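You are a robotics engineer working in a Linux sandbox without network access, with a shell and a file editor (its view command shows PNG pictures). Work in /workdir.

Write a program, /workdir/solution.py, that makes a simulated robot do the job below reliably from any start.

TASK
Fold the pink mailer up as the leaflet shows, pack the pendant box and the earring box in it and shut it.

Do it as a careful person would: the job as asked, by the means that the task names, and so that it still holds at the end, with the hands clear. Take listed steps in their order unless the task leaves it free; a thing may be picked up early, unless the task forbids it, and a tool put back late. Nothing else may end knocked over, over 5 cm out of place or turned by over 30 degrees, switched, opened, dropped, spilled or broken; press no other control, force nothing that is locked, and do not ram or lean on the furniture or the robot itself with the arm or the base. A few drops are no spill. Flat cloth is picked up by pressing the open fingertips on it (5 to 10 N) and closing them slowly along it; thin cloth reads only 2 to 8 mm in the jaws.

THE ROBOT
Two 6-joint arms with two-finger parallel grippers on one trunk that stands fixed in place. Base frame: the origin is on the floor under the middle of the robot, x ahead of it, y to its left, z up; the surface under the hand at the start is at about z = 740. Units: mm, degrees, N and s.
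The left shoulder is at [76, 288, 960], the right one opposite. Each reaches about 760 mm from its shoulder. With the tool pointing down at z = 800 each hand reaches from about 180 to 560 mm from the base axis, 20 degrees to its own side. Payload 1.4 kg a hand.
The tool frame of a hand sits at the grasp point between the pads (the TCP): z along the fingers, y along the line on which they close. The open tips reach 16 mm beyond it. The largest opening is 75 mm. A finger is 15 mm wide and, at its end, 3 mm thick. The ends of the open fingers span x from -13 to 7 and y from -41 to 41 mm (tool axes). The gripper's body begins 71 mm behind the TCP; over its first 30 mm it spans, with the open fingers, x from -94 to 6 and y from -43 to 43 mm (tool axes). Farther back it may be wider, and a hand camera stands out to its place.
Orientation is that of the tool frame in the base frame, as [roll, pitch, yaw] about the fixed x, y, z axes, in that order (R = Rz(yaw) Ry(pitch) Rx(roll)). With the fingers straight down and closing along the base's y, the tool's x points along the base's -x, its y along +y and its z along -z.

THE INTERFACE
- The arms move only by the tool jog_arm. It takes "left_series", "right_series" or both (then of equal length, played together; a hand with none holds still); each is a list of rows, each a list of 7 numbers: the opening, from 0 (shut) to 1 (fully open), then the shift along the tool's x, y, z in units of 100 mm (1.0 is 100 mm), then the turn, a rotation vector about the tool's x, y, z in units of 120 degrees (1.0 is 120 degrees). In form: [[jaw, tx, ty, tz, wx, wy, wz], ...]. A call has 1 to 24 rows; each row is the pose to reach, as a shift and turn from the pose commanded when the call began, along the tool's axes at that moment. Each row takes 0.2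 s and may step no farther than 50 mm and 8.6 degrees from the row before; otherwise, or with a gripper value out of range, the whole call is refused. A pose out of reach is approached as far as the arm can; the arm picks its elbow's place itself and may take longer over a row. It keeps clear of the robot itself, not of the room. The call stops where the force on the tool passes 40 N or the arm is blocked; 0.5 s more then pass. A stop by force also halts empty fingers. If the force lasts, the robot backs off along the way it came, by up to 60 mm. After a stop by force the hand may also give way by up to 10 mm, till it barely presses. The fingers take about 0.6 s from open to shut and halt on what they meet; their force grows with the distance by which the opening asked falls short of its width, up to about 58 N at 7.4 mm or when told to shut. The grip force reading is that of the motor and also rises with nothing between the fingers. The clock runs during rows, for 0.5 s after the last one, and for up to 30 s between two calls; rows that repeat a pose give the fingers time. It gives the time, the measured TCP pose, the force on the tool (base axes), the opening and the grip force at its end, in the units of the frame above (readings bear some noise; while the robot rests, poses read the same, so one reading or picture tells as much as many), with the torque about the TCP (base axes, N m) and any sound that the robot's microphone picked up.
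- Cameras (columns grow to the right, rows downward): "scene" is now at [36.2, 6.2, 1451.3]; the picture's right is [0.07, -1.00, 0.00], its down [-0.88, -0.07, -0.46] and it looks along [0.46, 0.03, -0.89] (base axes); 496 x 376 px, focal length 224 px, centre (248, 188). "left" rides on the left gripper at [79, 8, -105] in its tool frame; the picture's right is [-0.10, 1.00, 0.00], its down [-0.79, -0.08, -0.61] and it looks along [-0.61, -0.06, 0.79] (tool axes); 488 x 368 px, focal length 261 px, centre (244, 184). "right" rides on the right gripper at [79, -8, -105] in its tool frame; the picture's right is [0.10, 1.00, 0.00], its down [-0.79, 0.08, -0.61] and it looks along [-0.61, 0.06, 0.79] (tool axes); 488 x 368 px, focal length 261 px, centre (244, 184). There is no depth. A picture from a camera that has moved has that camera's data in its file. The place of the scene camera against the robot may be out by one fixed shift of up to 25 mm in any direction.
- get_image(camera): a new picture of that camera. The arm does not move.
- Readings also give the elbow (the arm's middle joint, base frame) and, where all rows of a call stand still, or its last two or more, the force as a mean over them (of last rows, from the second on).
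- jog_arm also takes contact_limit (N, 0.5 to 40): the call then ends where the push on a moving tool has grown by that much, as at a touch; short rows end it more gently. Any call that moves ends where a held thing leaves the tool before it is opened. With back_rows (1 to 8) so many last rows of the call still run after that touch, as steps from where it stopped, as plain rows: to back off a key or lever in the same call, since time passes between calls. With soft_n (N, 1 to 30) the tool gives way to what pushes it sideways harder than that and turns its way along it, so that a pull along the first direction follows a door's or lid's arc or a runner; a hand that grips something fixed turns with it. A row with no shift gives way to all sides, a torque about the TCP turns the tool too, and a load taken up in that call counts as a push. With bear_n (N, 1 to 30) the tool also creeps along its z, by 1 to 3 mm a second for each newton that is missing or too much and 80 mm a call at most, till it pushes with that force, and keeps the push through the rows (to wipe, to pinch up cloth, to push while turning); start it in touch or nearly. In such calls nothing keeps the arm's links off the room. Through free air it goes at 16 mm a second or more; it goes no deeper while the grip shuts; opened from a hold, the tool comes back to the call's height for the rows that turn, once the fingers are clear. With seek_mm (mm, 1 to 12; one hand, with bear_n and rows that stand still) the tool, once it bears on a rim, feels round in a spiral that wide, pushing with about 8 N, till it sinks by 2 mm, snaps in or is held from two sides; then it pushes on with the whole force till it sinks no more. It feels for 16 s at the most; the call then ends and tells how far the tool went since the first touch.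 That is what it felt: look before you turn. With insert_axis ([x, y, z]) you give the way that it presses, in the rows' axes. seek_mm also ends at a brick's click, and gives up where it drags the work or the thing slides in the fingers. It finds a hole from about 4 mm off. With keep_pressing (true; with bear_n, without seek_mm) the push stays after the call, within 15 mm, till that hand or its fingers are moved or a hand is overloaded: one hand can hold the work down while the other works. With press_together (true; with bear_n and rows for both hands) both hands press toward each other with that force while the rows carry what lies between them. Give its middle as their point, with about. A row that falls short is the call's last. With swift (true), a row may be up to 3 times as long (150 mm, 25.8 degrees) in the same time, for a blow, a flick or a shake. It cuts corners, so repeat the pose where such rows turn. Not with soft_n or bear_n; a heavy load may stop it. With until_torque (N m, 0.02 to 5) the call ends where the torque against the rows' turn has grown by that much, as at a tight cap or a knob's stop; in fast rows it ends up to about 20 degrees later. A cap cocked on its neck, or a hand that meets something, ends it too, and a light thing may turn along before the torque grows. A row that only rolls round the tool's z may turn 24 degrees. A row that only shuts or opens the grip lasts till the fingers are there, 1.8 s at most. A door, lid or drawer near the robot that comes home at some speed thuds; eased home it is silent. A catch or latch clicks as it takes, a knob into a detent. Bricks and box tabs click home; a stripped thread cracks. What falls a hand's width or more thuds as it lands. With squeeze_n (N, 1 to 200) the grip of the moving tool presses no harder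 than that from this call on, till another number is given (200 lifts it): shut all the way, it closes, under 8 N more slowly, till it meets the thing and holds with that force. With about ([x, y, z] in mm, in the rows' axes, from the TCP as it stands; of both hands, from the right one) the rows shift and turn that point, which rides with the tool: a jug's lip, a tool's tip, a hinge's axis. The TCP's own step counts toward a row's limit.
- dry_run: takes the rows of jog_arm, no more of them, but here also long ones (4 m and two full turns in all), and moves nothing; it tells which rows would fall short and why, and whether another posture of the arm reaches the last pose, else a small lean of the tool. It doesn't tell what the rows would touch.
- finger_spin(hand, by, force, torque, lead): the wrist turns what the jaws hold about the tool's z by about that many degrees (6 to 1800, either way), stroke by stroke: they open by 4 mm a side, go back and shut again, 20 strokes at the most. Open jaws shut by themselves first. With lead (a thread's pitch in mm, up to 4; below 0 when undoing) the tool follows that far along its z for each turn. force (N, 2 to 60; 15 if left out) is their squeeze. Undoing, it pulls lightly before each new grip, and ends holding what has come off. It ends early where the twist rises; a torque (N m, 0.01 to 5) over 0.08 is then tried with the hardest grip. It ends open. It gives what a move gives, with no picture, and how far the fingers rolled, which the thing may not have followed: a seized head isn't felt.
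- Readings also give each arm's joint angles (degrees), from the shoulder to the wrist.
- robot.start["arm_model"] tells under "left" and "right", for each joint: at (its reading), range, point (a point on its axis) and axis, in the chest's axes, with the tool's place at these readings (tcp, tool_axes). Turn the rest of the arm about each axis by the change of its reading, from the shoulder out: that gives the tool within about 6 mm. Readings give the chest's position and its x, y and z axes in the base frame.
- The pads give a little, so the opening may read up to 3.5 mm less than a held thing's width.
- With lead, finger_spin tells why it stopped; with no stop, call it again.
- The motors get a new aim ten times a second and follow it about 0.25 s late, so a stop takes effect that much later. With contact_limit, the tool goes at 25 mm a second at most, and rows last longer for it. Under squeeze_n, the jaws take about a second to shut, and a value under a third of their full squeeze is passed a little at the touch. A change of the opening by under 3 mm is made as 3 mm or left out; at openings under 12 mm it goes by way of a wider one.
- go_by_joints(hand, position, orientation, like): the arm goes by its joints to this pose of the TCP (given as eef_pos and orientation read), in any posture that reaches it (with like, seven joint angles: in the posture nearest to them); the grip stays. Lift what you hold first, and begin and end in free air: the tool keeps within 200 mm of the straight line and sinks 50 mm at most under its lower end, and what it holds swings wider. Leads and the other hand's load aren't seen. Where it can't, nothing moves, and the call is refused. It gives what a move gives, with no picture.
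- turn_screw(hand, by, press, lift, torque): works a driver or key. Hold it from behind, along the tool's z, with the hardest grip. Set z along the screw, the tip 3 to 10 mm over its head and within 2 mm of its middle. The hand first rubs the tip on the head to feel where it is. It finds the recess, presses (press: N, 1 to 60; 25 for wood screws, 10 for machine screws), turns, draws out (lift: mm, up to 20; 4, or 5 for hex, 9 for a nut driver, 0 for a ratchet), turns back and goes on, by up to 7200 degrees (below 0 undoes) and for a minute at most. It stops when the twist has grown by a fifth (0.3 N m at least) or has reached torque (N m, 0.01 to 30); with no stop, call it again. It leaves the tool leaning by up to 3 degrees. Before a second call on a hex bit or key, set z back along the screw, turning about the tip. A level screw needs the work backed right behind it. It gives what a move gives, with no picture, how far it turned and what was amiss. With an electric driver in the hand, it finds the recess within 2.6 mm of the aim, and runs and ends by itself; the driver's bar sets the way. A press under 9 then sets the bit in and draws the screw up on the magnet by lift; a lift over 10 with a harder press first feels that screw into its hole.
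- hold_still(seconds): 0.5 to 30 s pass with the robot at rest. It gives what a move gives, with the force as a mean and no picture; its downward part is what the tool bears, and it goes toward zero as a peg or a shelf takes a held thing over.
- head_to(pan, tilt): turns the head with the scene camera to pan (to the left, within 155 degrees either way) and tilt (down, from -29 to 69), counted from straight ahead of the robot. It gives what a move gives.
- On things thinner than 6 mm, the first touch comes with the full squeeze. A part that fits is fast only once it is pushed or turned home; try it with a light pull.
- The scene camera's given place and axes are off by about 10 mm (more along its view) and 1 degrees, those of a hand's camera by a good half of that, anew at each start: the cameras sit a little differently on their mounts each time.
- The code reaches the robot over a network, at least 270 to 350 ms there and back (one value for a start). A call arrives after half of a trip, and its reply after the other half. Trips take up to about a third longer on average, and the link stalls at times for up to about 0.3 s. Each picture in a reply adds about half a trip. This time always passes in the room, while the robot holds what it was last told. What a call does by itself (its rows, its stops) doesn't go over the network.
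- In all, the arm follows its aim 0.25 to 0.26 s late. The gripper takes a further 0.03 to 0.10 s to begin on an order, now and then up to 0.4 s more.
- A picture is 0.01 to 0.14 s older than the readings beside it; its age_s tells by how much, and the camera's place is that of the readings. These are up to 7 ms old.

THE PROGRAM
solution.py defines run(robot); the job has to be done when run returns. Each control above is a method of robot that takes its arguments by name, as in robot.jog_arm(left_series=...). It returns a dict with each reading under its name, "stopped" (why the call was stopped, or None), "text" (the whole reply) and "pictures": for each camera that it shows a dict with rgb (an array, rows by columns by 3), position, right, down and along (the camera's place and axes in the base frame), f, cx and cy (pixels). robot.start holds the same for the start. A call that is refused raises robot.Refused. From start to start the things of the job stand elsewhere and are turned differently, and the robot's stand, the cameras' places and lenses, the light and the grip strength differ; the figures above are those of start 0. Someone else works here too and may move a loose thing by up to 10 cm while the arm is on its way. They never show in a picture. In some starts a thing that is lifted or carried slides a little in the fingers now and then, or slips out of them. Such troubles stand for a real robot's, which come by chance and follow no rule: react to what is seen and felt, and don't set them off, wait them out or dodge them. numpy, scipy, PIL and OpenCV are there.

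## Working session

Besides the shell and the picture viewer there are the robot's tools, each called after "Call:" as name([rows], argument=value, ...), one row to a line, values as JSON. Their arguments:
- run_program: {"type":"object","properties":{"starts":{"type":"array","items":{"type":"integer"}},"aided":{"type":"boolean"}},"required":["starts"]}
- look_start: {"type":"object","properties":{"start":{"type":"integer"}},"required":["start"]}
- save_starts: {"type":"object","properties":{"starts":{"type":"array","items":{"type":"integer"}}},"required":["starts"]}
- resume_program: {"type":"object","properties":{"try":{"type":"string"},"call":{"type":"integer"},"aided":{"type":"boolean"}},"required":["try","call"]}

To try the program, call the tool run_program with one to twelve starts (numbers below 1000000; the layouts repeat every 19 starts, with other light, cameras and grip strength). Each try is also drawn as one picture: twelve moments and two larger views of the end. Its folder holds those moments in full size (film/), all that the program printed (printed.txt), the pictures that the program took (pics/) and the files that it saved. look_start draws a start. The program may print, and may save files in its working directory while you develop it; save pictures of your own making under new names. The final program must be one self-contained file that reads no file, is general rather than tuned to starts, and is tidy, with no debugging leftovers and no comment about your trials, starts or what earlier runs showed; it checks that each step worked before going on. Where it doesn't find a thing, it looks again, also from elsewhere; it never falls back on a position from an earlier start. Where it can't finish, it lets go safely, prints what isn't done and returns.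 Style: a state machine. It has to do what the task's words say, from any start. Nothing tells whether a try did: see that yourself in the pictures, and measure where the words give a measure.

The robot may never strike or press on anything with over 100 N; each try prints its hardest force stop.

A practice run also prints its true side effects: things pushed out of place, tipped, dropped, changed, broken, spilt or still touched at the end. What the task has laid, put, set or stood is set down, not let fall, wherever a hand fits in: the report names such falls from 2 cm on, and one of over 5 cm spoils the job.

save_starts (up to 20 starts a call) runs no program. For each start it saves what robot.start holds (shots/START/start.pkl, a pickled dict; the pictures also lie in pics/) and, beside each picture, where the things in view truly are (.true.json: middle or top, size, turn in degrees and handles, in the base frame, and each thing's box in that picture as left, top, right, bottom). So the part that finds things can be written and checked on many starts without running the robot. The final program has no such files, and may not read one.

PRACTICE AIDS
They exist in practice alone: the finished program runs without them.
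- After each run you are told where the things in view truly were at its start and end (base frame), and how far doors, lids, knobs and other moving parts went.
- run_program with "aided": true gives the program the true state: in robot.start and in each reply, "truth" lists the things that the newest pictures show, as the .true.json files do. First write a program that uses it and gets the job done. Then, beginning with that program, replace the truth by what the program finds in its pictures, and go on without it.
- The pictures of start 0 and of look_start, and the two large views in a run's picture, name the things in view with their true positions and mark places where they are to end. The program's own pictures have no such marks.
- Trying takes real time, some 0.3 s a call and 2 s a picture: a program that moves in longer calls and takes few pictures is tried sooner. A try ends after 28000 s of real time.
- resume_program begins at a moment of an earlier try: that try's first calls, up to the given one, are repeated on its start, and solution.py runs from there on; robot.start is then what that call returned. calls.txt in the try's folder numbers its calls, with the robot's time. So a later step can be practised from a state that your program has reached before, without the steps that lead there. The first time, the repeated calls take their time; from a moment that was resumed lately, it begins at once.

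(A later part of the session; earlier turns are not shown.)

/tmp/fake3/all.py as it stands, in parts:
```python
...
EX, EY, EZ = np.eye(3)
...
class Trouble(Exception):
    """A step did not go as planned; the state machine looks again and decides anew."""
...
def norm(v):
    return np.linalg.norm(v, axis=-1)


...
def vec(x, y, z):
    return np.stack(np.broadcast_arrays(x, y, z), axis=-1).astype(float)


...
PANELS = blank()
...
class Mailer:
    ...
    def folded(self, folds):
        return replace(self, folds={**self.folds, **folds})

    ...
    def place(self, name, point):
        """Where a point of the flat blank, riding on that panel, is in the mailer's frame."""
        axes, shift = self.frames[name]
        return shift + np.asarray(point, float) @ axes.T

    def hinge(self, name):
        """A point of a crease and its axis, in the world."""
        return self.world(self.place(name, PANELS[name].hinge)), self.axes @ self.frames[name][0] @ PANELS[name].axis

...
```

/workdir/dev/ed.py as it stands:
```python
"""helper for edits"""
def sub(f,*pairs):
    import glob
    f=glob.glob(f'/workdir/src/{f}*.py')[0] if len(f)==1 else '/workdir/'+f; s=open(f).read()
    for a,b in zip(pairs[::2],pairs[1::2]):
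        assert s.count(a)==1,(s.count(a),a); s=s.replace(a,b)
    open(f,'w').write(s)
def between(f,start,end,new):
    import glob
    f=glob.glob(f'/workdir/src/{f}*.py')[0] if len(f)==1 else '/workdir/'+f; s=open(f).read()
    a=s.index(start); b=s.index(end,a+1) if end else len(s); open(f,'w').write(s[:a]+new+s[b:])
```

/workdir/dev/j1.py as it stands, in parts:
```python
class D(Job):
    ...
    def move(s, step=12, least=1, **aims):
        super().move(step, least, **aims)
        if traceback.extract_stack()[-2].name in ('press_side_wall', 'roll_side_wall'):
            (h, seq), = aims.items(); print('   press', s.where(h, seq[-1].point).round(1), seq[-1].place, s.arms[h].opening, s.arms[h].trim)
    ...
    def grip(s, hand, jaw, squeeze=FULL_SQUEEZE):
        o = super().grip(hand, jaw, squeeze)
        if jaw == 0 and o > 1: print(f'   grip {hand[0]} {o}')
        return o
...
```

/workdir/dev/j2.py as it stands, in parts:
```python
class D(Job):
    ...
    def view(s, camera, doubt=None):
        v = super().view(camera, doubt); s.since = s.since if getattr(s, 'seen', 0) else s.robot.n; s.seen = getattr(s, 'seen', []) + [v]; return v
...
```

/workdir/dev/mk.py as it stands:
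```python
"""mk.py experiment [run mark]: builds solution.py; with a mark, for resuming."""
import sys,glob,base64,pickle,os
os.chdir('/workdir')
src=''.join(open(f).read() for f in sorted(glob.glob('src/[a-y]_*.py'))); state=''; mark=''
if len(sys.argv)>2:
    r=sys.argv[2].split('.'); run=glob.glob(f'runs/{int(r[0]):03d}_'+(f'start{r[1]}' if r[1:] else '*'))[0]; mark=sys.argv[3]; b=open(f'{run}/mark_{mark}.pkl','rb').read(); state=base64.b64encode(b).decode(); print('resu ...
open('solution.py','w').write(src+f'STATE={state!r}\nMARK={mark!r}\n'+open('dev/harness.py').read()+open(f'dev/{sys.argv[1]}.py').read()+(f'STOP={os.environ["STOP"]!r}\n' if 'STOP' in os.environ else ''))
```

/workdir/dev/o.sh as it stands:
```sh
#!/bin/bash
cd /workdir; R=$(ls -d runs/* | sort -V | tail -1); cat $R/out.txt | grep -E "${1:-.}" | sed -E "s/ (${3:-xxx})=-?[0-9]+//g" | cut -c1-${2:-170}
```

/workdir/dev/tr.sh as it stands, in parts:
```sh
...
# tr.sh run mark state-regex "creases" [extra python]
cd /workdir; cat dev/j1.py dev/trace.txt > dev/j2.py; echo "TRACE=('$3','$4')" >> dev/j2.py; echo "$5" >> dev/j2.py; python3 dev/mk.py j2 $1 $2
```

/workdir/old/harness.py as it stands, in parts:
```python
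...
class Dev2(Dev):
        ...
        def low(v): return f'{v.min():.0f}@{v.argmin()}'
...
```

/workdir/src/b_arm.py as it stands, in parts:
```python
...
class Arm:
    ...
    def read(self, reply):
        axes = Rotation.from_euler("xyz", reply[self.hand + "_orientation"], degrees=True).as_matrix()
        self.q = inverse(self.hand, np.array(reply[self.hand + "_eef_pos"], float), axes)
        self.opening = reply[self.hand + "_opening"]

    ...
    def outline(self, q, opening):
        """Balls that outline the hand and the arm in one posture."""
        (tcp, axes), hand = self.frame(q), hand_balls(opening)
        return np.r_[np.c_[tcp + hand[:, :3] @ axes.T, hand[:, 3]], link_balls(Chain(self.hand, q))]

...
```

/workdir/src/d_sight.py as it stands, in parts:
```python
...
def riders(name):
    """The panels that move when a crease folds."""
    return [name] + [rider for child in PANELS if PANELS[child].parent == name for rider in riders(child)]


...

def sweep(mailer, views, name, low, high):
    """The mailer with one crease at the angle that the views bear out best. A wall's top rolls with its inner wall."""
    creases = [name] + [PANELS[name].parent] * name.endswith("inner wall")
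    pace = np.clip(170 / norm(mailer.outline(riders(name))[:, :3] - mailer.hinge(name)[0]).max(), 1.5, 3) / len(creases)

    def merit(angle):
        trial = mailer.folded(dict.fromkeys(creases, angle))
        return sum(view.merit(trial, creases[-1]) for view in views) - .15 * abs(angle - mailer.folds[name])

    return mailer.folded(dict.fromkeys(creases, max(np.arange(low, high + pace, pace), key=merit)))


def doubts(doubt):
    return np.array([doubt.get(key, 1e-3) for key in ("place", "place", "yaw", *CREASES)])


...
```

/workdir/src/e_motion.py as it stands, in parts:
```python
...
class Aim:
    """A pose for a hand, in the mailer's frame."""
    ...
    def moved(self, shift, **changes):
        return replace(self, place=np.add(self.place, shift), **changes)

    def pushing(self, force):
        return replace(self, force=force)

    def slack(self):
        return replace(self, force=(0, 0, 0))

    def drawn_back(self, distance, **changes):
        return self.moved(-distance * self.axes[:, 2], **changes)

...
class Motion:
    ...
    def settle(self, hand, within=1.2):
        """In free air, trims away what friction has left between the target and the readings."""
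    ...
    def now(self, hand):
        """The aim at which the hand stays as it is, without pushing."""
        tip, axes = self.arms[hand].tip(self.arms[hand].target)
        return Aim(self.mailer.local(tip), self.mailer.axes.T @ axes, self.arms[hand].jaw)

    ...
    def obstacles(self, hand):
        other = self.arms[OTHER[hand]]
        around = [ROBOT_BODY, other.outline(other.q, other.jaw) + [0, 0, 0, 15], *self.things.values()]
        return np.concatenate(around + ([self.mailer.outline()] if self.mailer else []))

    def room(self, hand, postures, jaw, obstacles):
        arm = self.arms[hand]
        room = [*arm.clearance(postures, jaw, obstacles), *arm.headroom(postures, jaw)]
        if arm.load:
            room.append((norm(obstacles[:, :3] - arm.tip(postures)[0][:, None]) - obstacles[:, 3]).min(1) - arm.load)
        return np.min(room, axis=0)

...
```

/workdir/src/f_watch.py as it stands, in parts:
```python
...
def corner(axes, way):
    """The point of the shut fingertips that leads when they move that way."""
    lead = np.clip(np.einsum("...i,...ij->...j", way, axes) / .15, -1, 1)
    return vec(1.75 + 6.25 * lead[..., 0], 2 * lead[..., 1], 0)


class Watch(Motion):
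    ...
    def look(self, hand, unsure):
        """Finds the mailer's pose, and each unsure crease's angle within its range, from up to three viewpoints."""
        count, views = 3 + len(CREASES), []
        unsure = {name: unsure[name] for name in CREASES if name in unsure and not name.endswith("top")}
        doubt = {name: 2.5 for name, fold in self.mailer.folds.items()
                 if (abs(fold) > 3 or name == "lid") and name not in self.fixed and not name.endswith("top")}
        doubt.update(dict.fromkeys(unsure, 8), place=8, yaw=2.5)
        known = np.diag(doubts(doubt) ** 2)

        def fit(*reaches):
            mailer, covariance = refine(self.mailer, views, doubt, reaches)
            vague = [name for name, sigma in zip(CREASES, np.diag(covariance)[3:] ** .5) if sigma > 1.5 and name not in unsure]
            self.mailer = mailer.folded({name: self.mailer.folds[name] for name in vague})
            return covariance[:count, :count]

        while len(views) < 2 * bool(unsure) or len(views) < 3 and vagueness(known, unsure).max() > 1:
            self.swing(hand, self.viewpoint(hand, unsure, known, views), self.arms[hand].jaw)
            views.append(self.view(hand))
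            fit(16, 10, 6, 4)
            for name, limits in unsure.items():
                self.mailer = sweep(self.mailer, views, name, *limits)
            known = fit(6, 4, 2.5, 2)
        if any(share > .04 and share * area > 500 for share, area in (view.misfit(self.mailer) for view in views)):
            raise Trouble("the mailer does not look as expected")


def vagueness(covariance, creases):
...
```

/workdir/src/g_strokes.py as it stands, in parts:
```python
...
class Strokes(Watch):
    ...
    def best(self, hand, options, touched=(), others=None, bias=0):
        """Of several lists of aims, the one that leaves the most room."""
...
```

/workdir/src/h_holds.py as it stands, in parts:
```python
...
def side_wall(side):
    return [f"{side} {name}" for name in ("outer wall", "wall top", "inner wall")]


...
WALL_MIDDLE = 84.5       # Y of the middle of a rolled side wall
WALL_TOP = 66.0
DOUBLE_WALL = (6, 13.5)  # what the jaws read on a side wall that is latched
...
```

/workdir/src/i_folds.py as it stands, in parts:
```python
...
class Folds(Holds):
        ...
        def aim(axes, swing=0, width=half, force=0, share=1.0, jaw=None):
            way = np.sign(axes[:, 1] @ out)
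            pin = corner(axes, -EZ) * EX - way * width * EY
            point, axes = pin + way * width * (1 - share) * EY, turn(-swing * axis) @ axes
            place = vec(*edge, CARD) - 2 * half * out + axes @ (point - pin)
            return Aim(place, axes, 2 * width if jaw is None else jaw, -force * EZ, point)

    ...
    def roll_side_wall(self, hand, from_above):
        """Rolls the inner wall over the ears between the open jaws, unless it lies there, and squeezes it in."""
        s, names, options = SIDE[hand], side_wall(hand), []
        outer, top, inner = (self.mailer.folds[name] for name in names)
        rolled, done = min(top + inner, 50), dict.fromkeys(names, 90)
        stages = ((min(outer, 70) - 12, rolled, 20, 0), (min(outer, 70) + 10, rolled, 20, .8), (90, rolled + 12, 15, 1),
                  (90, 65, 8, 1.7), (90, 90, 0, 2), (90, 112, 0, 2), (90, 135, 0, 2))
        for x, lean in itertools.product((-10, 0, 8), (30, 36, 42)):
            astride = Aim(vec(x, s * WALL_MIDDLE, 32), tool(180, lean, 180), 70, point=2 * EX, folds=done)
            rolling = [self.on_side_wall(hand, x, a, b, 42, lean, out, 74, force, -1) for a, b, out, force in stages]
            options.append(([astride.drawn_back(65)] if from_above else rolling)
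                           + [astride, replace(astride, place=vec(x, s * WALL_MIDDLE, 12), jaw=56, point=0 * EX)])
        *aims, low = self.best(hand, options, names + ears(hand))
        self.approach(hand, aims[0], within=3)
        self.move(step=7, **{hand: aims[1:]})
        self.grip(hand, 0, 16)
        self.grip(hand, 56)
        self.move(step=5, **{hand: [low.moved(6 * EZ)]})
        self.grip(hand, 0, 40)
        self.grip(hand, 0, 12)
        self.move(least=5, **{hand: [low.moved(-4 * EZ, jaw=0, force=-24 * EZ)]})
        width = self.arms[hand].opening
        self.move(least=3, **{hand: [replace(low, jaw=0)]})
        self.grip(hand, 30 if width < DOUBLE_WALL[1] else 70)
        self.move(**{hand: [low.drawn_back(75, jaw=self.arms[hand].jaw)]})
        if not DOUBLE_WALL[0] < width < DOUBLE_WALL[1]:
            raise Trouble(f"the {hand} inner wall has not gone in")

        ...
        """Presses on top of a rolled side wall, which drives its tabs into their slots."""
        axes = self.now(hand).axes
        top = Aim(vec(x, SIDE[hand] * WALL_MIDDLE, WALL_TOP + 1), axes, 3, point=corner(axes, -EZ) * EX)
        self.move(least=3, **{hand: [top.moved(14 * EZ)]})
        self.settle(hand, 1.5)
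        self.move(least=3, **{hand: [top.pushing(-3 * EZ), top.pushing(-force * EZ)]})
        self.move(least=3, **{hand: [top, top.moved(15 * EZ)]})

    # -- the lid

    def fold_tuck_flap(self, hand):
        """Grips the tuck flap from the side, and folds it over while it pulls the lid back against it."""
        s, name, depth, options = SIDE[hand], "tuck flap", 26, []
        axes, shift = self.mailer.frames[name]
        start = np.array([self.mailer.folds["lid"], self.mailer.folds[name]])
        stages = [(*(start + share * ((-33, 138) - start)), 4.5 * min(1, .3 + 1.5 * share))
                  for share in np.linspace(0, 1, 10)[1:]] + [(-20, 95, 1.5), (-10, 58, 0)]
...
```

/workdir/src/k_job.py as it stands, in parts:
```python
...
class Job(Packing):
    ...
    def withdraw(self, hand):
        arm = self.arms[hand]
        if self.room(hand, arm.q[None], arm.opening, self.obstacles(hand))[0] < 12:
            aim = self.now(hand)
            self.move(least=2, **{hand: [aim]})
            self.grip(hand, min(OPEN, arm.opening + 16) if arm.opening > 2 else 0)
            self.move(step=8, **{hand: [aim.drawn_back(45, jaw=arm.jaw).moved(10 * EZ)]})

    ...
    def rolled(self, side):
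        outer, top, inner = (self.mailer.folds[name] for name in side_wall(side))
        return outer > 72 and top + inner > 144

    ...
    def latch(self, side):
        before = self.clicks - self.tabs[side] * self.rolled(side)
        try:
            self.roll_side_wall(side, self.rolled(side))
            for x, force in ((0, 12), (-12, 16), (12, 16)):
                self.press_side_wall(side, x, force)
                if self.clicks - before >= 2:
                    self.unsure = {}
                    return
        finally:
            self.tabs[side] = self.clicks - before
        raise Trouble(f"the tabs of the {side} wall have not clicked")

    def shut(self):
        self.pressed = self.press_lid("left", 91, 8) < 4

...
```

```bash
cd /workdir; dev/o.sh . 200 | tail -42
```

```text
start tip [ 7.4 -84. 80.6] jaw 0.0 bw 84.8 wall 89.8 69.5 108.7 foot 8.6 lift 2.5
press 3 tip [ 6.9 -86.6 73. ] jaw 0.0 bw 84.8 wall 89.8 69.5 108.6 foot 8.7 lift 2.5
press 10 tip [ 6.7 -83. 73.9] jaw 0.0 bw 84.8 wall 89.8 69.6 108.5 foot 8.7 lift 2.5
press 18 tip [ 7.2 -82.3 74.8] jaw 0.0 bw 84.8 wall 89.8 69.7 108.4 foot 8.7 lift 2.5
press 26 tip [ 6.9 -82.4 74.4] jaw 0.0 bw 84.8 wall 89.8 69.7 108.4 foot 8.7 lift 2.5
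up tip [ 8.3 -82.6 85.2] jaw 0.0 bw 84.8 wall 89.8 69.5 108.5 foot 8.8 lift 2.5
low tip [ 1.5 -85.1 16.7] jaw 24.1 bw 84.8 wall 89.8 69.5 108.5 foot 8.8 lift 2.5
jaw 14 tip [ 0.1 -84.2 16.2] jaw 13.9 bw 84.8 wall 89.8 69.5 108.4 foot 8.9 lift 2.5
jaw 11 tip [ 0. -84.6 15.9] jaw 11.2 bw 84.8 wall 89.8 69.5 108.4 foot 8.9 lift 2.5
jaw 8 tip [-0.2 -85.5 16.3] jaw 8.5 bw 84.8 wall 89.9 71.3 108.9 foot 6.4 lift 2.3
grip r 8.5
jaw 0 tip [-0.2 -85.7 15.8] jaw 8.5 bw 84.8 wall 89.9 71.3 108.9 foot 6.4 lift 2.3
push 10 tip [-0.2 -81.2 17.7] jaw 8.5 bw 84.8 wall 89.9 71.3 108.9 foot 6.4 lift 2.3
push 20 tip [ 0.5 -80.8 18.1] jaw 8.5 bw 84.8 wall 89.9 71.3 108.8 foot 6.5 lift 2.3
push 30 tip [ 0.3 -80.6 17.8] jaw 8.5 bw 84.7 wall 89.9 71.4 108.8 foot 6.4 lift 2.2
grip r 9.2
squeeze 8 tip [ 0.4 -81.1 15.5] jaw 9.2 bw 84.7 wall 89.7 79.1 101.2 foot 6.5 lift 1.4
SOUND 355 heard: click, click {}
grip r 9.2
squeeze 4 tip [-1.4 -81.2 10.5] jaw 9.2 bw 87.5 wall 89.7 81.2 99.2 foot 6.5 lift 1.1
grip r 9.2
squeeze 2 tip [-1.4 -81.2 10.4] jaw 9.2 bw 87.6 wall 89.7 81.2 99.2 foot 6.5 lift 1.1
END cpu 1 wall 33 calls 358
```

```bash
cd /workdir; cat > /tmp/e.py <<'E'
exec(open('dev/ed.py').read())
between('i', '''        self.move(step=5, **{hand: [low.moved(6 * EZ)]})''', '    # -- the lid', '''        self.move(step=5, **{hand: [low]})
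        width = self.grip(hand, 0, 40)
        if DOUBLE_WALL[0] < width < DOUBLE_WALL[1]:
            self.seat_tabs(hand, replace(low, jaw=0))
        self.grip(hand, 30 if width < DOUBLE_WALL[1] else 70)
        self.move(**{hand: [low.drawn_back(75, jaw=self.arms[hand].jaw)]})

    def seat_tabs(self, hand, aim):
        """The jaws hold the tabs over their slots; as their squeeze eases they slide down, and drag the tabs home."""
        self.move(least=4, **{hand: [aim.moved(-6 * EZ, force=-24 * EZ)]})
        for squeeze in (7, 5, 3):
            self.grip(hand, 0, squeeze)
        self.move(least=3, **{hand: [aim.moved(-6 * EZ)]})

''')
sub('i', "place=vec(x, s * WALL_MIDDLE, 12), jaw=56", "place=vec(x, s * WALL_MIDDLE, 18), jaw=56")
between('k', '''        before = self.clicks - self.tabs''', '    def shut(self):', '''        before = self.clicks - self.tabs[side] * self.rolled(side)
        try:
            self.roll_side_wall(side, self.rolled(side))
        finally:
            self.tabs[side] = self.clicks - before
        if self.tabs[side] < 2:
            raise Trouble(f"the tabs of the {side} wall have not clicked")
        self.unsure = {}

''')
sub('dev/j1.py', "in ('press_side_wall', 'roll_side_wall')", "== 'seat_tabs'")
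E
python3 /tmp/e.py; STOP="hold the|move the" python3 dev/mk.py j1 94.4 16
```

```text
resume 094_start4 call 317
```

Call:
resume_program(try="094_start4", call=317, aided=true)

```text
start 4: the program ran to its end; ended at 917 s after 47 calls; force stops 0; side effects: mailer is still touched; mailer front is still touched; picture: runs/099_start4/film.png
truly, at the start (base frame, mm): pink mailer middle [424.0, -25.0, 741.0], turned -105.0 degrees; pendant box middle [517.0, -282.0, 757.0], turned -56.0 degrees; pink mailer inside top [428.0, -26.0, 743.0], turned -105.0 degrees; earring box middle [430.0, -341.0, 757.0], turned -56.0 degrees; pink mailer left inner wall middle [472.0, 158.0, 741.0], turned to 0.0 degrees (shut 90.0, open 0.0); pink mailer left front ear middle [370.0, 101.0, 741.0], turned to -0.0 degrees (shut 90.0, open 0.0); pink mailer left wall top middle [463.0, 125.0, 741.0], turned to 0.0 degrees (shut 90.0, open 0.0); pink mailer left outer wall middle [454.0, 91.0, 741.0], turned to -0.0 degrees (shut 90.0, open 0.0); order board middle [476.0, -310.0, 744.0], turned -56.0 degrees; pink mailer right inner wall middle [376.0, -208.0, 741.0], turned to 0.0 degrees (shut 90.0, open 0.0); pink mailer right wall top middle [384.0, -175.0, 741.0], turned to 0.0 degrees (shut 90.0, open 0.0); pink mailer front wall middle [341.0, -3.0, 741.0], turned to 0.0 degrees (shut 90.0, open 0.0)
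truly, at the end (base frame, mm): pink mailer middle [387.0, 192.0, 741.0], turned -90.0 degrees; pendant box middle [517.0, -282.0, 757.0], turned -56.0 degrees; pink mailer inside top [391.0, 192.0, 743.0], turned -90.0 degrees; earring box middle [430.0, -341.0, 757.0], turned -56.0 degrees; pink mailer front wall middle [331.0, 192.0, 773.0], turned to 87.3 degrees (shut 90.0, open 0.0); pink mailer left front ear middle [331.0, 301.0, 772.0], turned to 0.1 degrees (shut 90.0, open 0.0); pink mailer left outer wall middle [386.0, 312.0, 742.0], turned to 0.2 degrees (shut 90.0, open 0.0); pink mailer left wall top middle [386.0, 347.0, 742.0], turned to -0.0 degrees (shut 90.0, open 0.0); pink mailer back wall middle [444.0, 192.0, 773.0], turned to 84.7 degrees (shut 90.0, open 0.0); pink mailer left back ear middle [449.0, 300.0, 771.0], turned to -15.2 degrees (shut 90.0, open 0.0); pink mailer right wall top middle [387.0, 107.0, 805.0], turned to 76.6 degrees (shut 90.0, open 0.0); pink mailer right lid wing middle [453.0, 92.0, 857.0], turned to 0.0 degrees (shut 90.0, open 0.0); pink mailer right front ear middle [356.0, 107.0, 773.0], turned to 89.5 degrees (shut 90.0, open 0.0); pink mailer right inner wall middle [387.0, 111.0, 775.0], turned to 102.6 degrees (shut 90.0, open 0.0); pink mailer left inner wall middle [386.0, 381.0, 742.0], turned to -0.1 degrees (shut 90.0, open 0.0); pink mailer right outer wall middle [387.0, 104.0, 773.0], turned to 89.7 degrees (shut 90.0, open 0.0)
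truly, parts that move: pink mailer left inner wall turns from 90 (shut) to 0 (open) degrees: 0 at the start, -0.1 to 0 on the way, -0.1 at the end; pink mailer left front ear turns from 90 (shut) to 0 (open) degrees: -0 at the start, -0 to 0.1 on the way, 0.1 at the end; pink mailer left wall top turns from 90 (shut) to 0 (open) degrees: 0 at the start, 0 to 0 on the way, -0 at the end; pink mailer left outer wall turns from 90 (shut) to 0 (open) degrees: -0 at the start, -0 to 0.2 on the way, 0.2 at the end; pink mailer right inner wall turns from 90 (shut) to 0 (open) degrees: 0 at the start, 0 to 109.4 on the way, 102.6 at the end; pink mailer right wall top turns from 90 (shut) to 0 (open) degrees: 0 at the start, 0 to 76.6 on the way, 76.6 at the end; pink mailer front wall turns from 90 (shut) to 0 (open) degrees: 0 at the start, 0 to 87.4 on the way, 87.3 at the end; pink mailer back wall turns from 90 (shut) to 0 (open) degrees: 84.8 at the start, 84.7 to 84.8 on the way, 84.7 at the end
```

```bash
cd /workdir; dev/o.sh . 200 | tail -42; python3 dev/mis.py 96:337:345 2>&1 | tail -3; ls runs/096*/pics | tr '\n' ' '; cat dev/mis.py | cut -c1-250
```

```text
16 roll the right wall [call 317 t 838 cpu 0]
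plan r cost [2 7 5] lean 30 to 180 cam -180
glance 0.000/42 at [375. 194. 0.] off [2.7 2.2 -0.2]
grip r 8.8
grip r 8.5
press [ 7.9 -81.7 19.4] [ 8. -84.5 12. ] 8.5 [0.1 -0.1 0.1 0.3 -0.3 0.2]
grip r 8.5
grip r 8.5
grip r 8.5
press [ 7.5 -86.8 16.9] [ 8. -84.5 12. ] 8.5 [0.1 -0.1 0.1 0.3 -0.3 0.2]
!! ['latch']
Could not roll the right wall: the tabs of the right wall have not clicked.
relocate 0.000/5 at [375. 194. 0.] off [2.7 2.2 -0.2]
resync r [0. 0.3 -0.6 1.1 -0.3 0.1]
look 0.000/57 0.000/41 at [376. 194. -0.] off [3.2 1.8 -0.7] fw=88 bw=83 lbe=-16 lw=17 rfe=83(90) rbe=90 row=86(90) rwt=94(74) riw=92(105)
17 roll the right wall [call 341 t 878 cpu 2]
plan r cost [3 7 4] lean 30 to 180 cam -180
grip r 8.8
grip r 8.5
press [ 6.5 -81.5 16.9] [ 8. -84.5 12. ] 8.5 [0. 0. 0. 0. 0. 0.]
grip r 8.5
grip r 8.5
grip r 8.5
press [ 5.9 -86.7 14.2] [ 8. -84.5 12. ] 8.5 [0. 0. 0. 0. 0. 0.]
!! ['latch']
Could not roll the right wall: the tabs of the right wall have not clicked.
relocate 0.002/5 at [375. 194. -0.] off [2.4 2.3 -0.4]
look 0.000/56 0.000/41 at [376. 194. -0.] off [3.3 1.5 -0.6] fw=88 bw=83 lbe=-16 lw=17 rfe=84(90) rbe=90 row=86(90) rwt=94(77) riw=92(103)
18 roll the right wall [call 364 t 917 cpu 3]
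STOPPED
END cpu 3 wall 55 calls 364
    ~~~~~~~^^^^^^^^^^^^^^^^^^^^^^^^^^^^^^^^^^^^^^^^^^
  File "<string>", line 22, in montage
ZeroDivisionError: integer modulo by zero
365_right.json 365_right.png 367_right.json 367_right.png 397_scene.json 397_scene.png 399_right.json 399_right.png 401_right.json 401_right.png 403_right.json 403_right.png 404_scene.json 404_scene.png 407_right.json 407_right.png 409_right.json 409_right.png 411_right.json 411_right.png 413_right.json 413_right.png 427_scene.json 427_scene.png 429_right.json 429_right.png 432_right.json 432_right.png 434_right.json 434_right.png 435_scene.json 435_scene.png """mis.py run.start from to: misfit of logged pictures against the model logged with the next picture"""
exec(open('/workdir/dev/vt.py').read())
ims=[]
for spec in sys.argv[1:]:
    r,a,b=spec.split(':'); r=r.split('.'); run=glob.glob(f'/workdir/runs/{int(r[0]):03d}_'+(f'start{r[1]}' if r[1:] else '*'))[0]
    log=pickle.load(open(run+'/log.pkl','rb')); d=pickle.load(open(sorted(glob.glob(run+'/mark_*.pkl'),key=lambda f:int(f.split('_')[-1][:-4]))[-1],'rb'))
    arms={}
    for h,v in d['_arms'].items(): arms[h]=Arm.__new__(Arm); arms[h].__dict__.update(v)
    for k,(n,cam,p,st,truth,m) in enumerate(log):
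        if not int(a)<=n<=int(b): continue
        m=Mailer(*log[min(k+1,len(log)-1)][5]); p=decode(p)
        bl=[x for h in SIDE if h!=cam for x in arms[h].blockers(*st[h][:2])]
        if cam in SIDE: v=View(p,*arms[cam].camera(st[cam][0]),bl+arms[cam].blockers(*st[cam][:2])[:3],(1,.25),d['casts'][cam],d['things'].get('leaflet'))
        else: pl,ax=given_pose(p); v=View(p,pl+d['scene_error'][0],ax@d['scene_error'][1],bl,(3,.2),d['casts'][cam],d['things'].get('leaflet'))
        refine(m,[v],{})
        im=draw(v,m,p['rgb']); wrong,missed,mask=v.mismatch(m); im[wrong]=(0,0,255); im[missed]=(255,0,0)
        cv2.putText(im,f'{r} {n} {cam} %.3f'%v.misfit(m)[0],(5,16),0,.55,(0,255,255),1); ims.append(im)
montage(ims[:9],c=min(3,len(ims)),size=(488,368))
```

```bash
cd /workdir; cat > /tmp/e.py <<'E'
exec(open('dev/ed.py').read())
between('i', '''        width = self.grip(hand, 0, 40)''', '    # -- the lid', '''        if DOUBLE_WALL[0] < self.grip(hand, 0) < DOUBLE_WALL[1]:
            return self.seat_tabs(hand, replace(low, jaw=0))
        self.grip(hand, 70)
        self.move(**{hand: [low.drawn_back(75, jaw=70)]})

    def seat_tabs(self, hand, aim):
        """The jaws hold the tabs over their slots. As the squeeze eases they slide down, and drag the tabs in.

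        If these have not clicked by then, a press on top of the wall drives them home.
        """
        clicks, down = self.clicks, aim.moved(-6 * EZ, force=-24 * EZ)
        self.move(least=4, **{hand: [down]})
        self.grip(hand, 0, 6)
        self.move(least=10, **{hand: [down]})
        self.move(least=3, **{hand: [down.slack()]})
        self.grip(hand, 30)
        self.move(**{hand: [aim.drawn_back(75, jaw=30)]})
        if self.clicks < clicks + 2:
            top = Aim(vec(0, aim.place[1], WALL_TOP + 1), aim.axes, 3, point=corner(aim.axes, -EZ) * EX)
            self.move(least=3, **{hand: [top.moved(14 * EZ)]})
            self.settle(hand, 1.5)
            self.move(least=3, **{hand: [top.pushing(-3 * EZ), top.pushing(-16 * EZ)]})
            self.move(least=3, **{hand: [top, top.moved(15 * EZ)]})

''')
E
python3 /tmp/e.py; STOP="hold the|move the" python3 dev/mk.py j1 94.4 16
```

```text
resume 094_start4 call 317
```

Call:
resume_program(try="094_start4", call=317, aided=true)

```text
start 4: the program ran to its end; ended at 900 s after 25 calls; force stops 1, the hardest at 40 N; side effects: mailer is still touched; mailer front is still touched; picture: runs/100_start4/film.png
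truly, at the start (base frame, mm): pink mailer middle [424.0, -25.0, 741.0], turned -105.0 degrees; pendant box middle [517.0, -282.0, 757.0], turned -56.0 degrees; pink mailer inside top [428.0, -26.0, 743.0], turned -105.0 degrees; earring box middle [430.0, -341.0, 757.0], turned -56.0 degrees; pink mailer left inner wall middle [472.0, 158.0, 741.0], turned to 0.0 degrees (shut 90.0, open 0.0); pink mailer left front ear middle [370.0, 101.0, 741.0], turned to -0.0 degrees (shut 90.0, open 0.0); pink mailer left wall top middle [463.0, 125.0, 741.0], turned to 0.0 degrees (shut 90.0, open 0.0); pink mailer left outer wall middle [454.0, 91.0, 741.0], turned to -0.0 degrees (shut 90.0, open 0.0); order board middle [476.0, -310.0, 744.0], turned -56.0 degrees; pink mailer right inner wall middle [376.0, -208.0, 741.0], turned to 0.0 degrees (shut 90.0, open 0.0); pink mailer right wall top middle [384.0, -175.0, 741.0], turned to 0.0 degrees (shut 90.0, open 0.0); pink mailer front wall middle [341.0, -3.0, 741.0], turned to 0.0 degrees (shut 90.0, open 0.0)
truly, at the end (base frame, mm): pink mailer middle [387.0, 192.0, 741.0], turned -90.0 degrees; pink mailer inside top [391.0, 192.0, 743.0], turned -90.0 degrees; pink mailer front wall middle [332.0, 192.0, 773.0], turned to 87.3 degrees (shut 90.0, open 0.0); pink mailer left front ear middle [332.0, 301.0, 772.0], turned to 0.1 degrees (shut 90.0, open 0.0); pink mailer left outer wall middle [388.0, 312.0, 742.0], turned to 0.7 degrees (shut 90.0, open 0.0); pink mailer tuck flap middle [449.0, 192.0, 937.0], turned to 0.2 degrees (shut 90.0, open 0.0); pink mailer right lid wing middle [446.0, 92.0, 857.0], turned to 0.0 degrees (shut 90.0, open 0.0); pink mailer left wall top middle [388.0, 347.0, 742.0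], turned to -0.1 degrees (shut 90.0, open 0.0); pink mailer back wall middle [442.0, 192.0, 773.0], turned to 88.1 degrees (shut 90.0, open 0.0); pink mailer left back ear middle [449.0, 300.0, 771.0], turned to -15.2 degrees (shut 90.0, open 0.0); pink mailer lid middle [446.0, 192.0, 857.0], turned to -0.6 degrees (shut 90.0, open 0.0); pink mailer right wall top middle [387.0, 107.0, 805.0], turned to 81.1 degrees (shut 90.0, open 0.0); pink mailer right inner wall middle [387.0, 111.0, 775.0], turned to 98.1 degrees (shut 90.0, open 0.0); pink mailer left inner wall middle [388.0, 381.0, 743.0], turned to -0.1 degrees (shut 90.0, open 0.0); pink mailer left lid wing middle [439.0, 291.0, 857.0], turned to 16.2 degrees (shut 90.0, open 0.0); pink mailer right outer wall middle [387.0, 104.0, 773.0], turned to 89.6 degrees (shut 90.0, open 0.0)
truly, parts that move: pink mailer left inner wall turns from 90 (shut) to 0 (open) degrees: 0 at the start, -0.1 to 0 on the way, -0.1 at the end; pink mailer left front ear turns from 90 (shut) to 0 (open) degrees: -0 at the start, -0 to 0.1 on the way, 0.1 at the end; pink mailer left wall top turns from 90 (shut) to 0 (open) degrees: 0 at the start, -0.1 to 0 on the way, -0.1 at the end; pink mailer left outer wall turns from 90 (shut) to 0 (open) degrees: -0 at the start, -0 to 0.8 on the way, 0.7 at the end; pink mailer right inner wall turns from 90 (shut) to 0 (open) degrees: 0 at the start, 0 to 113 on the way, 98.1 at the end; pink mailer right wall top turns from 90 (shut) to 0 (open) degrees: 0 at the start, 0 to 82.2 on the way, 81.1 at the end; pink mailer front wall turns from 90 (shut) to 0 (open) degrees: 0 at the start, 0 to 87.4 on the way, 87.3 at the end; pink mailer back wall turns from 90 (shut) to 0 (open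) degrees: 84.8 at the start, 84.4 to 88.1 on the way, 88.1 at the end
```

```bash
cd /workdir; dev/o.sh . 200 | tail -42; python3 dev/mis.py 96:349:364 2>&1 | tail -3
```

```text
16 roll the right wall [call 317 t 838 cpu 0]
plan r cost [2 7 5] lean 30 to 180 cam -180
glance 0.000/41 at [375. 195. 0.] off [2.7 2.4 -0.2]
grip r 8.8
grip r 8.5
press [12.1 -80.8 26.6] [ 8. -84.5 12. ] 8.2 [0.1 -0.2 -0.2 0.6 -0.3 0.3]
SOUND 328 heard: click, click {}
TEXT 328 stopped in row 1 (right hand): the force on the tool passed its limit []
right q [57. 56. 0. 72. 31. 114. 56.] from [57. 55. 72. 32. 114. 56.] to [57. 62. 76. 38. 110. 57.] at [382.0, 123.1, 769.0] F [2.5, 4.7, -0.3] rows 1
!! ['latch', 'roll_side_wall', 'seat_tabs', 'grip', 'grip', 'jog']
Could not roll the right wall: an arm stopped: stopped in row 1 (right hand): the force on the tool passed its limit at 40 N (the readings are from after the stop); the commanded pose is now the measu
relocate 0.042/17 at [375. 195. 0.] off [2.2 2.7 0.2]
look at [375. 195. 0.] off [2.2 2.7 0.2] fw=87 bw=83(88) lbe=-16 lw=17 rfe=84(90) rbe=90 row=88 rwt=94(81) riw=93(98)
!! ['inspect', 'look', 'look', 'swing', 'route']
Could not see how the mailer stands: the right hand finds no free way.
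relocate 0.000/8 at [373. 193. 1.] off [0.1 1.5 1.2]
resync r [0.1 -1.2 0.7 -0.9 0.7 0.3]
look 0.000/54 0.000/51 0.000/50 at [373. 195. -0.] off [0.5 2.8 -0.2] fw=88 bw=87 lbe=-16 lw=16 rfe=105(90) rbe=83(90) row=89 rwt=94(81) riw=92(98)
17 hold the right wall [call 342 t 900 cpu 20]
STOPPED
END cpu 20 wall 58 calls 342
```

View /workdir/v/a.png

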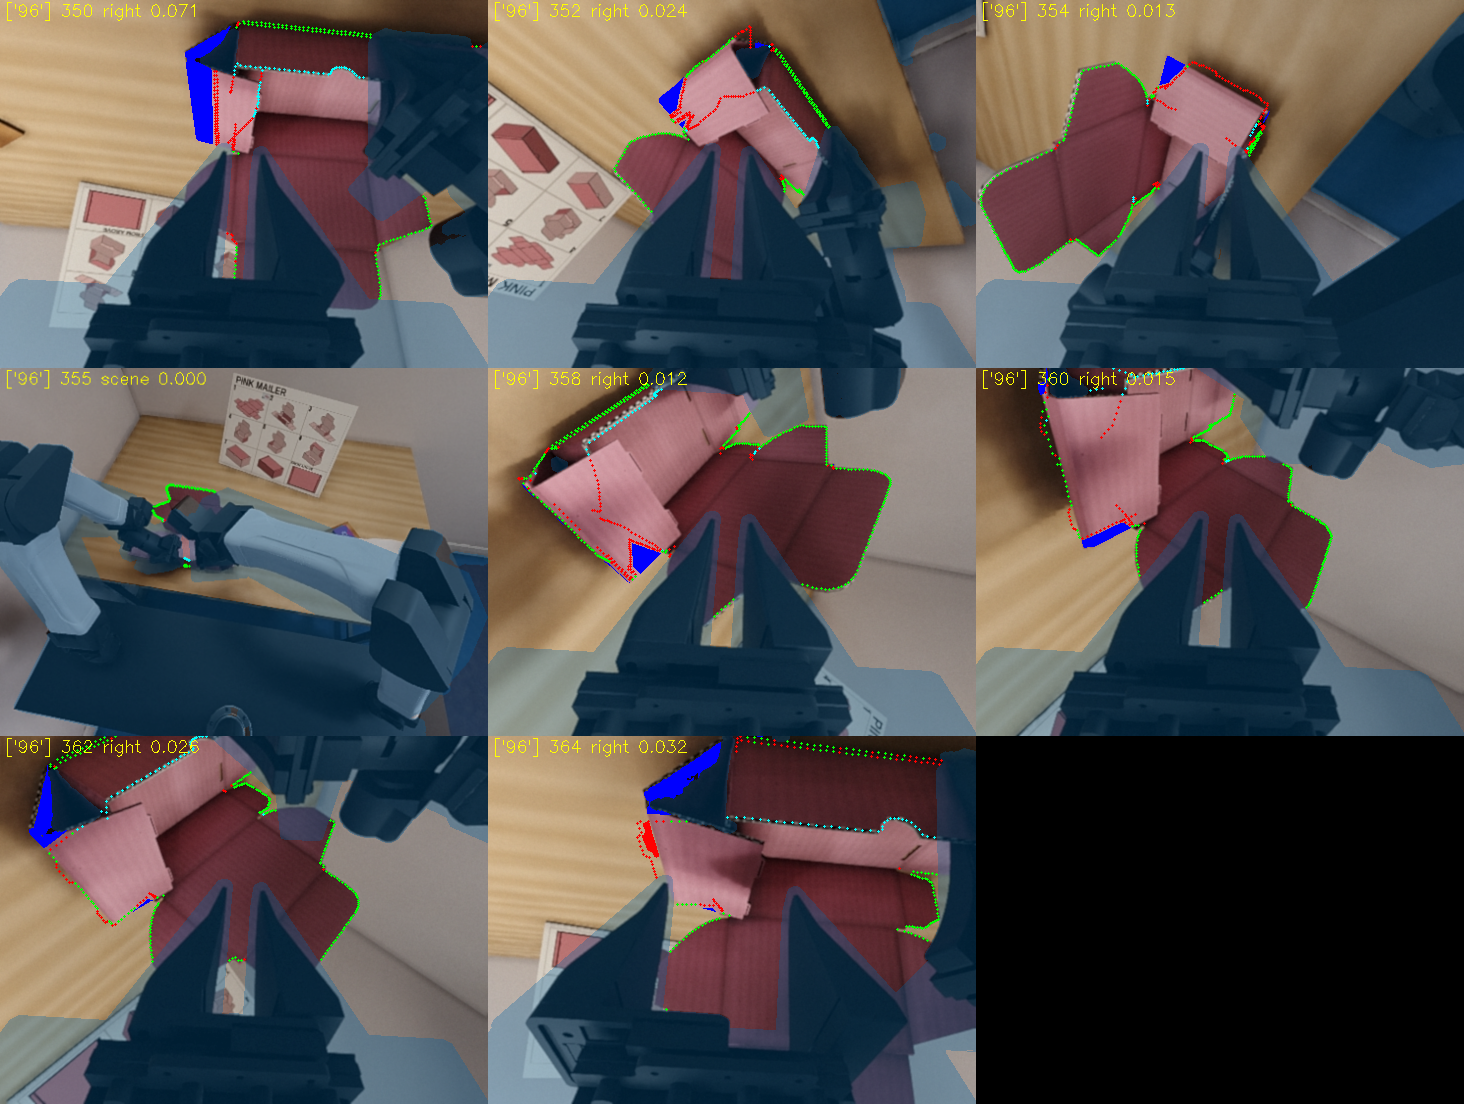

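```bash
cd /workdir; cat > /tmp/e.py <<'E'
exec(open('dev/ed.py').read())
sub('i', '''        clicks, down = self.clicks, aim.moved(-6 * EZ, force=-24 * EZ)
        self.move(least=4, **{hand: [down]})
        self.grip(hand, 0, 6)
        self.move(least=10, **{hand: [down]})
''', '''        clicks, down = self.clicks, aim.moved(-8 * EZ, force=-21 * EZ)
        self.grip(hand, 0, 5)
        self.move(least=8, **{hand: [down, down]})
''', '''As the squeeze eases they slide down, and drag the tabs in.''', '''With the squeeze eased they slide down, and drag the tabs in.''')
between('d', 'def sweep(', 'def doubts(', '''def sweep(mailer, views, ranges):
    """The mailer with these creases at the angles, within their ranges, that the views bear out best.

    A side wall's top rolls with its inner wall.
    """
    grids = []
    for name, (low, high) in ranges.items():
        pace = np.clip(170 / norm(mailer.outline(riders(name))[:, :3] - mailer.hinge(name)[0]).max(), 1.5, 3)
        grids.append(np.arange(low, high + pace / 2, pace * (2 * len(ranges) - 1) / (1 + name.endswith("inner wall"))))

    def state(angles):
        folds = dict(zip(ranges, angles))
        return mailer.folded({**folds, **{PANELS[name].parent: folds[name] for name in folds if name.endswith("inner wall")}})

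    def merit(angles):
        first = next(iter(ranges))
        change = np.abs(np.subtract(angles, [mailer.folds[name] for name in ranges])).sum()
        return sum(view.merit(state(angles), PANELS[first].parent if "inner" in first else first) for view in views) - .15 * change

    return state(max(itertools.product(*grids), key=merit))


''')
sub('f', '''            for name, limits in unsure.items():
                self.mailer = sweep(self.mailer, views, name, *limits)
''', '''            for name, limits in unsure.items():
                inner = name.replace("outer", "inner")
                if inner != name and inner in unsure:
                    self.mailer = sweep(self.mailer, views, {name: limits, inner: unsure[inner]})
                    limits = self.mailer.folds[name] - 8, min(self.mailer.folds[name] + 8, 91)
                self.mailer = sweep(self.mailer, views, {name: limits})
''')
sub('k', '''        if self.room(hand, arm.q[None], arm.opening, self.obstacles(hand))[0] < 12:
            aim = self.now(hand)
''', '''        for _ in range(2):
            if self.room(hand, arm.q[None], arm.opening, self.obstacles(hand))[0] > 12:
                break
            aim = self.now(hand)
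''', '''        before = self.clicks - self.tabs[side] * self.rolled(side)
''', '''        before = self.clicks - self.tabs[side] * self.rolled(side)
        self.unsure.update(zip(side_wall(side), ((0, 90), (0, 95), (0, 95))))
''')
E
python3 /tmp/e.py; STOP="hold the|move the" python3 dev/mk.py j1 94.4 16; sed -n 1,30p dev/vt.py | cut -c1-200
```

```text
resume 094_start4 call 317
"""vision test helpers on logs"""
import glob,pickle,json,sys,time
exec(''.join(open(f).read() for f in sorted(glob.glob('/workdir/src/[a-d]_*.py'))))
np.set_printoptions(precision=1,suppress=True,linewidth=200)
def short(n): return ''.join(w[0] for w in n.replace('lid wing', 'wing').replace('lid','Lid').split())
def brief(m): return f'{m.x:.1f} {m.y:.1f} {m.yaw:.1f} ' + ' '.join(f'{short(k)}={v:.0f}' for k, v in m.folds.items() if abs(v) > 1.5)
src=open('/workdir/old/harness.py').read(); exec(src[src.index('def true_mailer'):src.index('def brief')])
def pose_of(p): return np.array(p['position'],float),Rotation.from_matrix(np.column_stack([p[k] for k in ('right','down','along')])).as_matrix()
def decode(p):
    p=dict(p)
    if p['rgb'].ndim<3: p['rgb']=cv2.imdecode(p['rgb'],1)
    return p
def draw(v,m,rgb,zoom=1,reach=3):
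    im=cv2.resize(rgb[...,::-1],None,fx=zoom,fy=zoom,interpolation=cv2.INTER_CUBIC); b=cv2.resize(v.blocked,None,fx=zoom,fy=zoom,interpolation=0)>0
    im[b]=im[b]*.7+[50,30,0]; e=v.edges(m)
    if len(e.panel):
        o,f=v.offsets(e,reach)
        for u,fr,ok in zip(e.pixels,e.free,f): cv2.circle(im,tuple(np.round((u+.5)*zoom-.5).astype(int)),1,((0,255,0) if fr else (255,255,0)) if ok else (0,0,255),-1)
    return im
def montage(ims,path='/workdir/v/a.png',c=3,size=(488,368)):
    ims=[cv2.resize(i,size,interpolation=cv2.INTER_AREA) for i in ims]
    while len(ims)%c: ims.append(0*ims[0])
    cv2.imwrite(path,np.vstack([np.hstack(ims[i:i+c]) for i in range(0,len(ims),c)]))
```

Call:
resume_program(try="094_start4", call=317, aided=true)

```text
start 4: the program ran to its end; ended at 870 s after 16 calls; force stops 0; side effects: mailer is still touched; mailer front is still touched; picture: runs/101_start4/film.png
truly, at the start (base frame, mm): pink mailer middle [424.0, -25.0, 741.0], turned -105.0 degrees; pendant box middle [517.0, -282.0, 757.0], turned -56.0 degrees; pink mailer inside top [428.0, -26.0, 743.0], turned -105.0 degrees; earring box middle [430.0, -341.0, 757.0], turned -56.0 degrees; pink mailer left inner wall middle [472.0, 158.0, 741.0], turned to 0.0 degrees (shut 90.0, open 0.0); pink mailer left front ear middle [370.0, 101.0, 741.0], turned to -0.0 degrees (shut 90.0, open 0.0); pink mailer left wall top middle [463.0, 125.0, 741.0], turned to 0.0 degrees (shut 90.0, open 0.0); pink mailer left outer wall middle [454.0, 91.0, 741.0], turned to -0.0 degrees (shut 90.0, open 0.0); order board middle [476.0, -310.0, 744.0], turned -56.0 degrees; pink mailer right inner wall middle [376.0, -208.0, 741.0], turned to 0.0 degrees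 (shut 90.0, open 0.0); pink mailer right wall top middle [384.0, -175.0, 741.0], turned to 0.0 degrees (shut 90.0, open 0.0); pink mailer front wall middle [341.0, -3.0, 741.0], turned to 0.0 degrees (shut 90.0, open 0.0)
truly, at the end (base frame, mm): pink mailer middle [387.0, 192.0, 742.0], turned -90.0 degrees; pink mailer inside top [391.0, 192.0, 743.0], turned -90.0 degrees; pink mailer front wall middle [331.0, 192.0, 773.0], turned to 87.5 degrees (shut 90.0, open 0.0); pink mailer left front ear middle [331.0, 301.0, 772.0], turned to 0.1 degrees (shut 90.0, open 0.0); pink mailer left outer wall middle [386.0, 312.0, 742.0], turned to 0.2 degrees (shut 90.0, open 0.0); pink mailer left wall top middle [386.0, 347.0, 742.0], turned to -0.0 degrees (shut 90.0, open 0.0); pink mailer right wall top middle [387.0, 107.0, 805.0], turned to 80.9 degrees (shut 90.0, open 0.0); pink mailer right lid wing middle [446.0, 92.0, 857.0], turned to 0.0 degrees (shut 90.0, open 0.0); pink mailer back wall middle [442.0, 192.0, 773.0], turned to 88.0 degrees (shut 90.0, open 0.0); pink mailer tuck flap middle [450.0, 192.0, 937.0], turned to 0.2 degrees (shut 90.0, open 0.0); pink mailer left back ear middle [448.0, 300.0, 771.0], turned to -15.3 degrees (shut 90.0, open 0.0); pink mailer lid middle [446.0, 192.0, 857.0], turned to -0.9 degrees (shut 90.0, open 0.0); pink mailer right inner wall middle [387.0, 111.0, 775.0], turned to 98.4 degrees (shut 90.0, open 0.0); pink mailer left inner wall middle [386.0, 381.0, 742.0], turned to -0.1 degrees (shut 90.0, open 0.0); pink mailer right outer wall middle [387.0, 104.0, 773.0], turned to 89.6 degrees (shut 90.0, open 0.0); pink mailer left lid wing middle [439.0, 292.0, 857.0], turned to 16.2 degrees (shut 90.0, open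 0.0)
truly, parts that move: pink mailer left inner wall turns from 90 (shut) to 0 (open) degrees: 0 at the start, -0.1 to 0 on the way, -0.1 at the end; pink mailer left front ear turns from 90 (shut) to 0 (open) degrees: -0 at the start, -0 to 0.1 on the way, 0.1 at the end; pink mailer left wall top turns from 90 (shut) to 0 (open) degrees: 0 at the start, 0 to 0 on the way, -0 at the end; pink mailer left outer wall turns from 90 (shut) to 0 (open) degrees: -0 at the start, -0 to 0.2 on the way, 0.2 at the end; pink mailer right inner wall turns from 90 (shut) to 0 (open) degrees: 0 at the start, 0 to 110 on the way, 98.4 at the end; pink mailer right wall top turns from 90 (shut) to 0 (open) degrees: 0 at the start, 0 to 81.2 on the way, 80.9 at the end; pink mailer front wall turns from 90 (shut) to 0 (open) degrees: 0 at the start, 0 to 87.5 on the way, 87.5 at the end; pink mailer back wall turns from 90 (shut) to 0 (open) degrees: 84.8 at the start, 84.7 to 88 on the way, 88 at the end
```

```bash
cd /workdir; dev/o.sh . 200 | tail -42; STOP="hold the|move the" python3 dev/mk.py j1 94.8 17
```

```text
16 roll the right wall [call 317 t 838 cpu 0]
plan r cost [2 7 5] lean 30 to 180 cam -180
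glance 0.000/42 at [375. 194. 0.] off [2.7 2.2 -0.2]
grip r 8.8
grip r 8.5
grip r 9.2
SOUND 328 heard: click, click {}
press [ 6.6 -81.4 9.7] [ 8. -84.5 10. ] 9.2 [0.1 -0.1 0.1 0.3 -0.3 0.2]
press [ 5.6 -86.5 8. ] [ 8. -84.5 10. ] 9.2 [0.1 -0.1 0.1 0.3 -0.3 0.2]
press [-27.8 -82.8 85.4] [-29.5 -84.5 83. ] 30.3 [0.1 -0.1 0.1 0.3 -0.3 0.2]
look 0.000/52 at [376. 194. -0.] off [3.3 2.1 -0.6] fw=89 bw=87 lbe=-15 lw=17 rfe=84 rbe=90 row=89 rwt=90(81) riw=90(98)
17 hold the right wall [call 333 t 870 cpu 1]
STOPPED
END cpu 1 wall 22 calls 333
resume 094_start8 call 336
```

Call:
resume_program(try="094_start8", call=336, aided=true)

```text
start 8: the program ran to its end; ended at 901 s after 15 calls; force stops 0; side effects: mailer is still touched; mailer front is still touched; picture: runs/102_start8/film.png
truly, at the start (base frame, mm): pink mailer middle [382.0, 155.0, 741.0], turned -53.0 degrees; pendant box middle [494.0, -193.0, 757.0], turned -119.0 degrees; pink mailer inside top [385.0, 158.0, 743.0], turned -53.0 degrees; earring box middle [403.0, -142.0, 757.0], turned -119.0 degrees; pink mailer front wall middle [314.0, 104.0, 741.0], turned to 0.0 degrees (shut 90.0, open 0.0); pink mailer left front ear middle [249.0, 192.0, 741.0], turned to -0.0 degrees (shut 90.0, open 0.0); pink mailer left outer wall middle [310.0, 251.0, 741.0], turned to -0.0 degrees (shut 90.0, open 0.0); pink mailer right front ear middle [380.0, 18.0, 741.0], turned to -0.0 degrees (shut 90.0, open 0.0); pink mailer left wall top middle [289.0, 279.0, 741.0], turned to 0.0 degrees (shut 90.0, open 0.0); pink mailer back wall middle [450.0, 207.0, 741.0], turned to -0.0 degrees (shut 90.0, open 0.0); pink mailer right outer wall middle [454.0, 59.0, 741.0], turned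 to -0.0 degrees (shut 90.0, open 0.0); pink mailer left inner wall middle [268.0, 306.0, 741.0], turned to 0.0 degrees (shut 90.0, open 0.0); pink mailer left back ear middle [384.0, 293.0, 741.0], turned to 0.0 degrees (shut 90.0, open 0.0); pink mailer right wall top middle [475.0, 31.0, 741.0], turned to 0.0 degrees (shut 90.0, open 0.0); pink mailer right back ear middle [514.0, 119.0, 741.0], turned to 0.0 degrees (shut 90.0, open 0.0); pink mailer right inner wall middle [495.0, 4.0, 741.0], turned to 0.0 degrees (shut 90.0, open 0.0)
truly, at the end (base frame, mm): pink mailer middle [381.0, 193.0, 742.0], turned -92.0 degrees; pendant box middle [494.0, -193.0, 757.0], turned -119.0 degrees; pink mailer inside top [385.0, 193.0, 743.0], turned -92.0 degrees; earring box middle [403.0, -142.0, 757.0], turned -119.0 degrees; pink mailer front wall middle [326.0, 196.0, 773.0], turned to 87.1 degrees (shut 90.0, open 0.0); pink mailer left front ear middle [330.0, 304.0, 772.0], turned to -0.4 degrees (shut 90.0, open 0.0); pink mailer left outer wall middle [386.0, 313.0, 742.0], turned to 0.2 degrees (shut 90.0, open 0.0); pink mailer left wall top middle [388.0, 348.0, 742.0], turned to -0.0 degrees (shut 90.0, open 0.0); pink mailer tuck flap middle [444.0, 191.0, 937.0], turned to 0.2 degrees (shut 90.0, open 0.0); pink mailer back wall middle [436.0, 191.0, 773.0], turned to 88.0 degrees (shut 90.0, open 0.0); pink mailer right lid wing middle [436.0, 91.0, 857.0], turned to 0.0 degrees (shut 90.0, open 0.0); pink mailer right wall top middle [378.0, 108.0, 805.0], turned to 81.6 degrees (shut 90.0, open 0.0); pink mailer left back ear middle [447.0, 299.0, 771.0], turned to -14.6 degrees (shut 90.0, open 0.0); pink mailer lid middle [440.0, 191.0, 857.0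], turned to -0.7 degrees (shut 90.0, open 0.0); pink mailer right front ear middle [346.0, 110.0, 773.0], turned to 89.5 degrees (shut 90.0, open 0.0); pink mailer right inner wall middle [378.0, 112.0, 775.0], turned to 97.7 degrees (shut 90.0, open 0.0)
truly, parts that move: pink mailer front wall turns from 90 (shut) to 0 (open) degrees: 0 at the start, 0 to 89.7 on the way, 87.1 at the end; pink mailer left front ear turns from 90 (shut) to 0 (open) degrees: -0 at the start, -0.6 to 0.1 on the way, -0.4 at the end; pink mailer left outer wall turns from 90 (shut) to 0 (open) degrees: -0 at the start, -0 to 2.4 on the way, 0.2 at the end; pink mailer right front ear turns from 90 (shut) to 0 (open) degrees: -0 at the start, -0 to 159.4 on the way, 89.5 at the end; pink mailer left wall top turns from 90 (shut) to 0 (open) degrees: 0 at the start, 0 to 0.1 on the way, -0 at the end; pink mailer back wall turns from 90 (shut) to 0 (open) degrees: -0 at the start, -0.1 to 149.7 on the way, 88 at the end; pink mailer right outer wall turns from 90 (shut) to 0 (open) degrees: -0 at the start, -0.7 to 90.4 on the way, 89.6 at the end; pink mailer left inner wall turns from 90 (shut) to 0 (open) degrees: 0 at the start, 0 to 0.1 on the way, -0 at the end
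```

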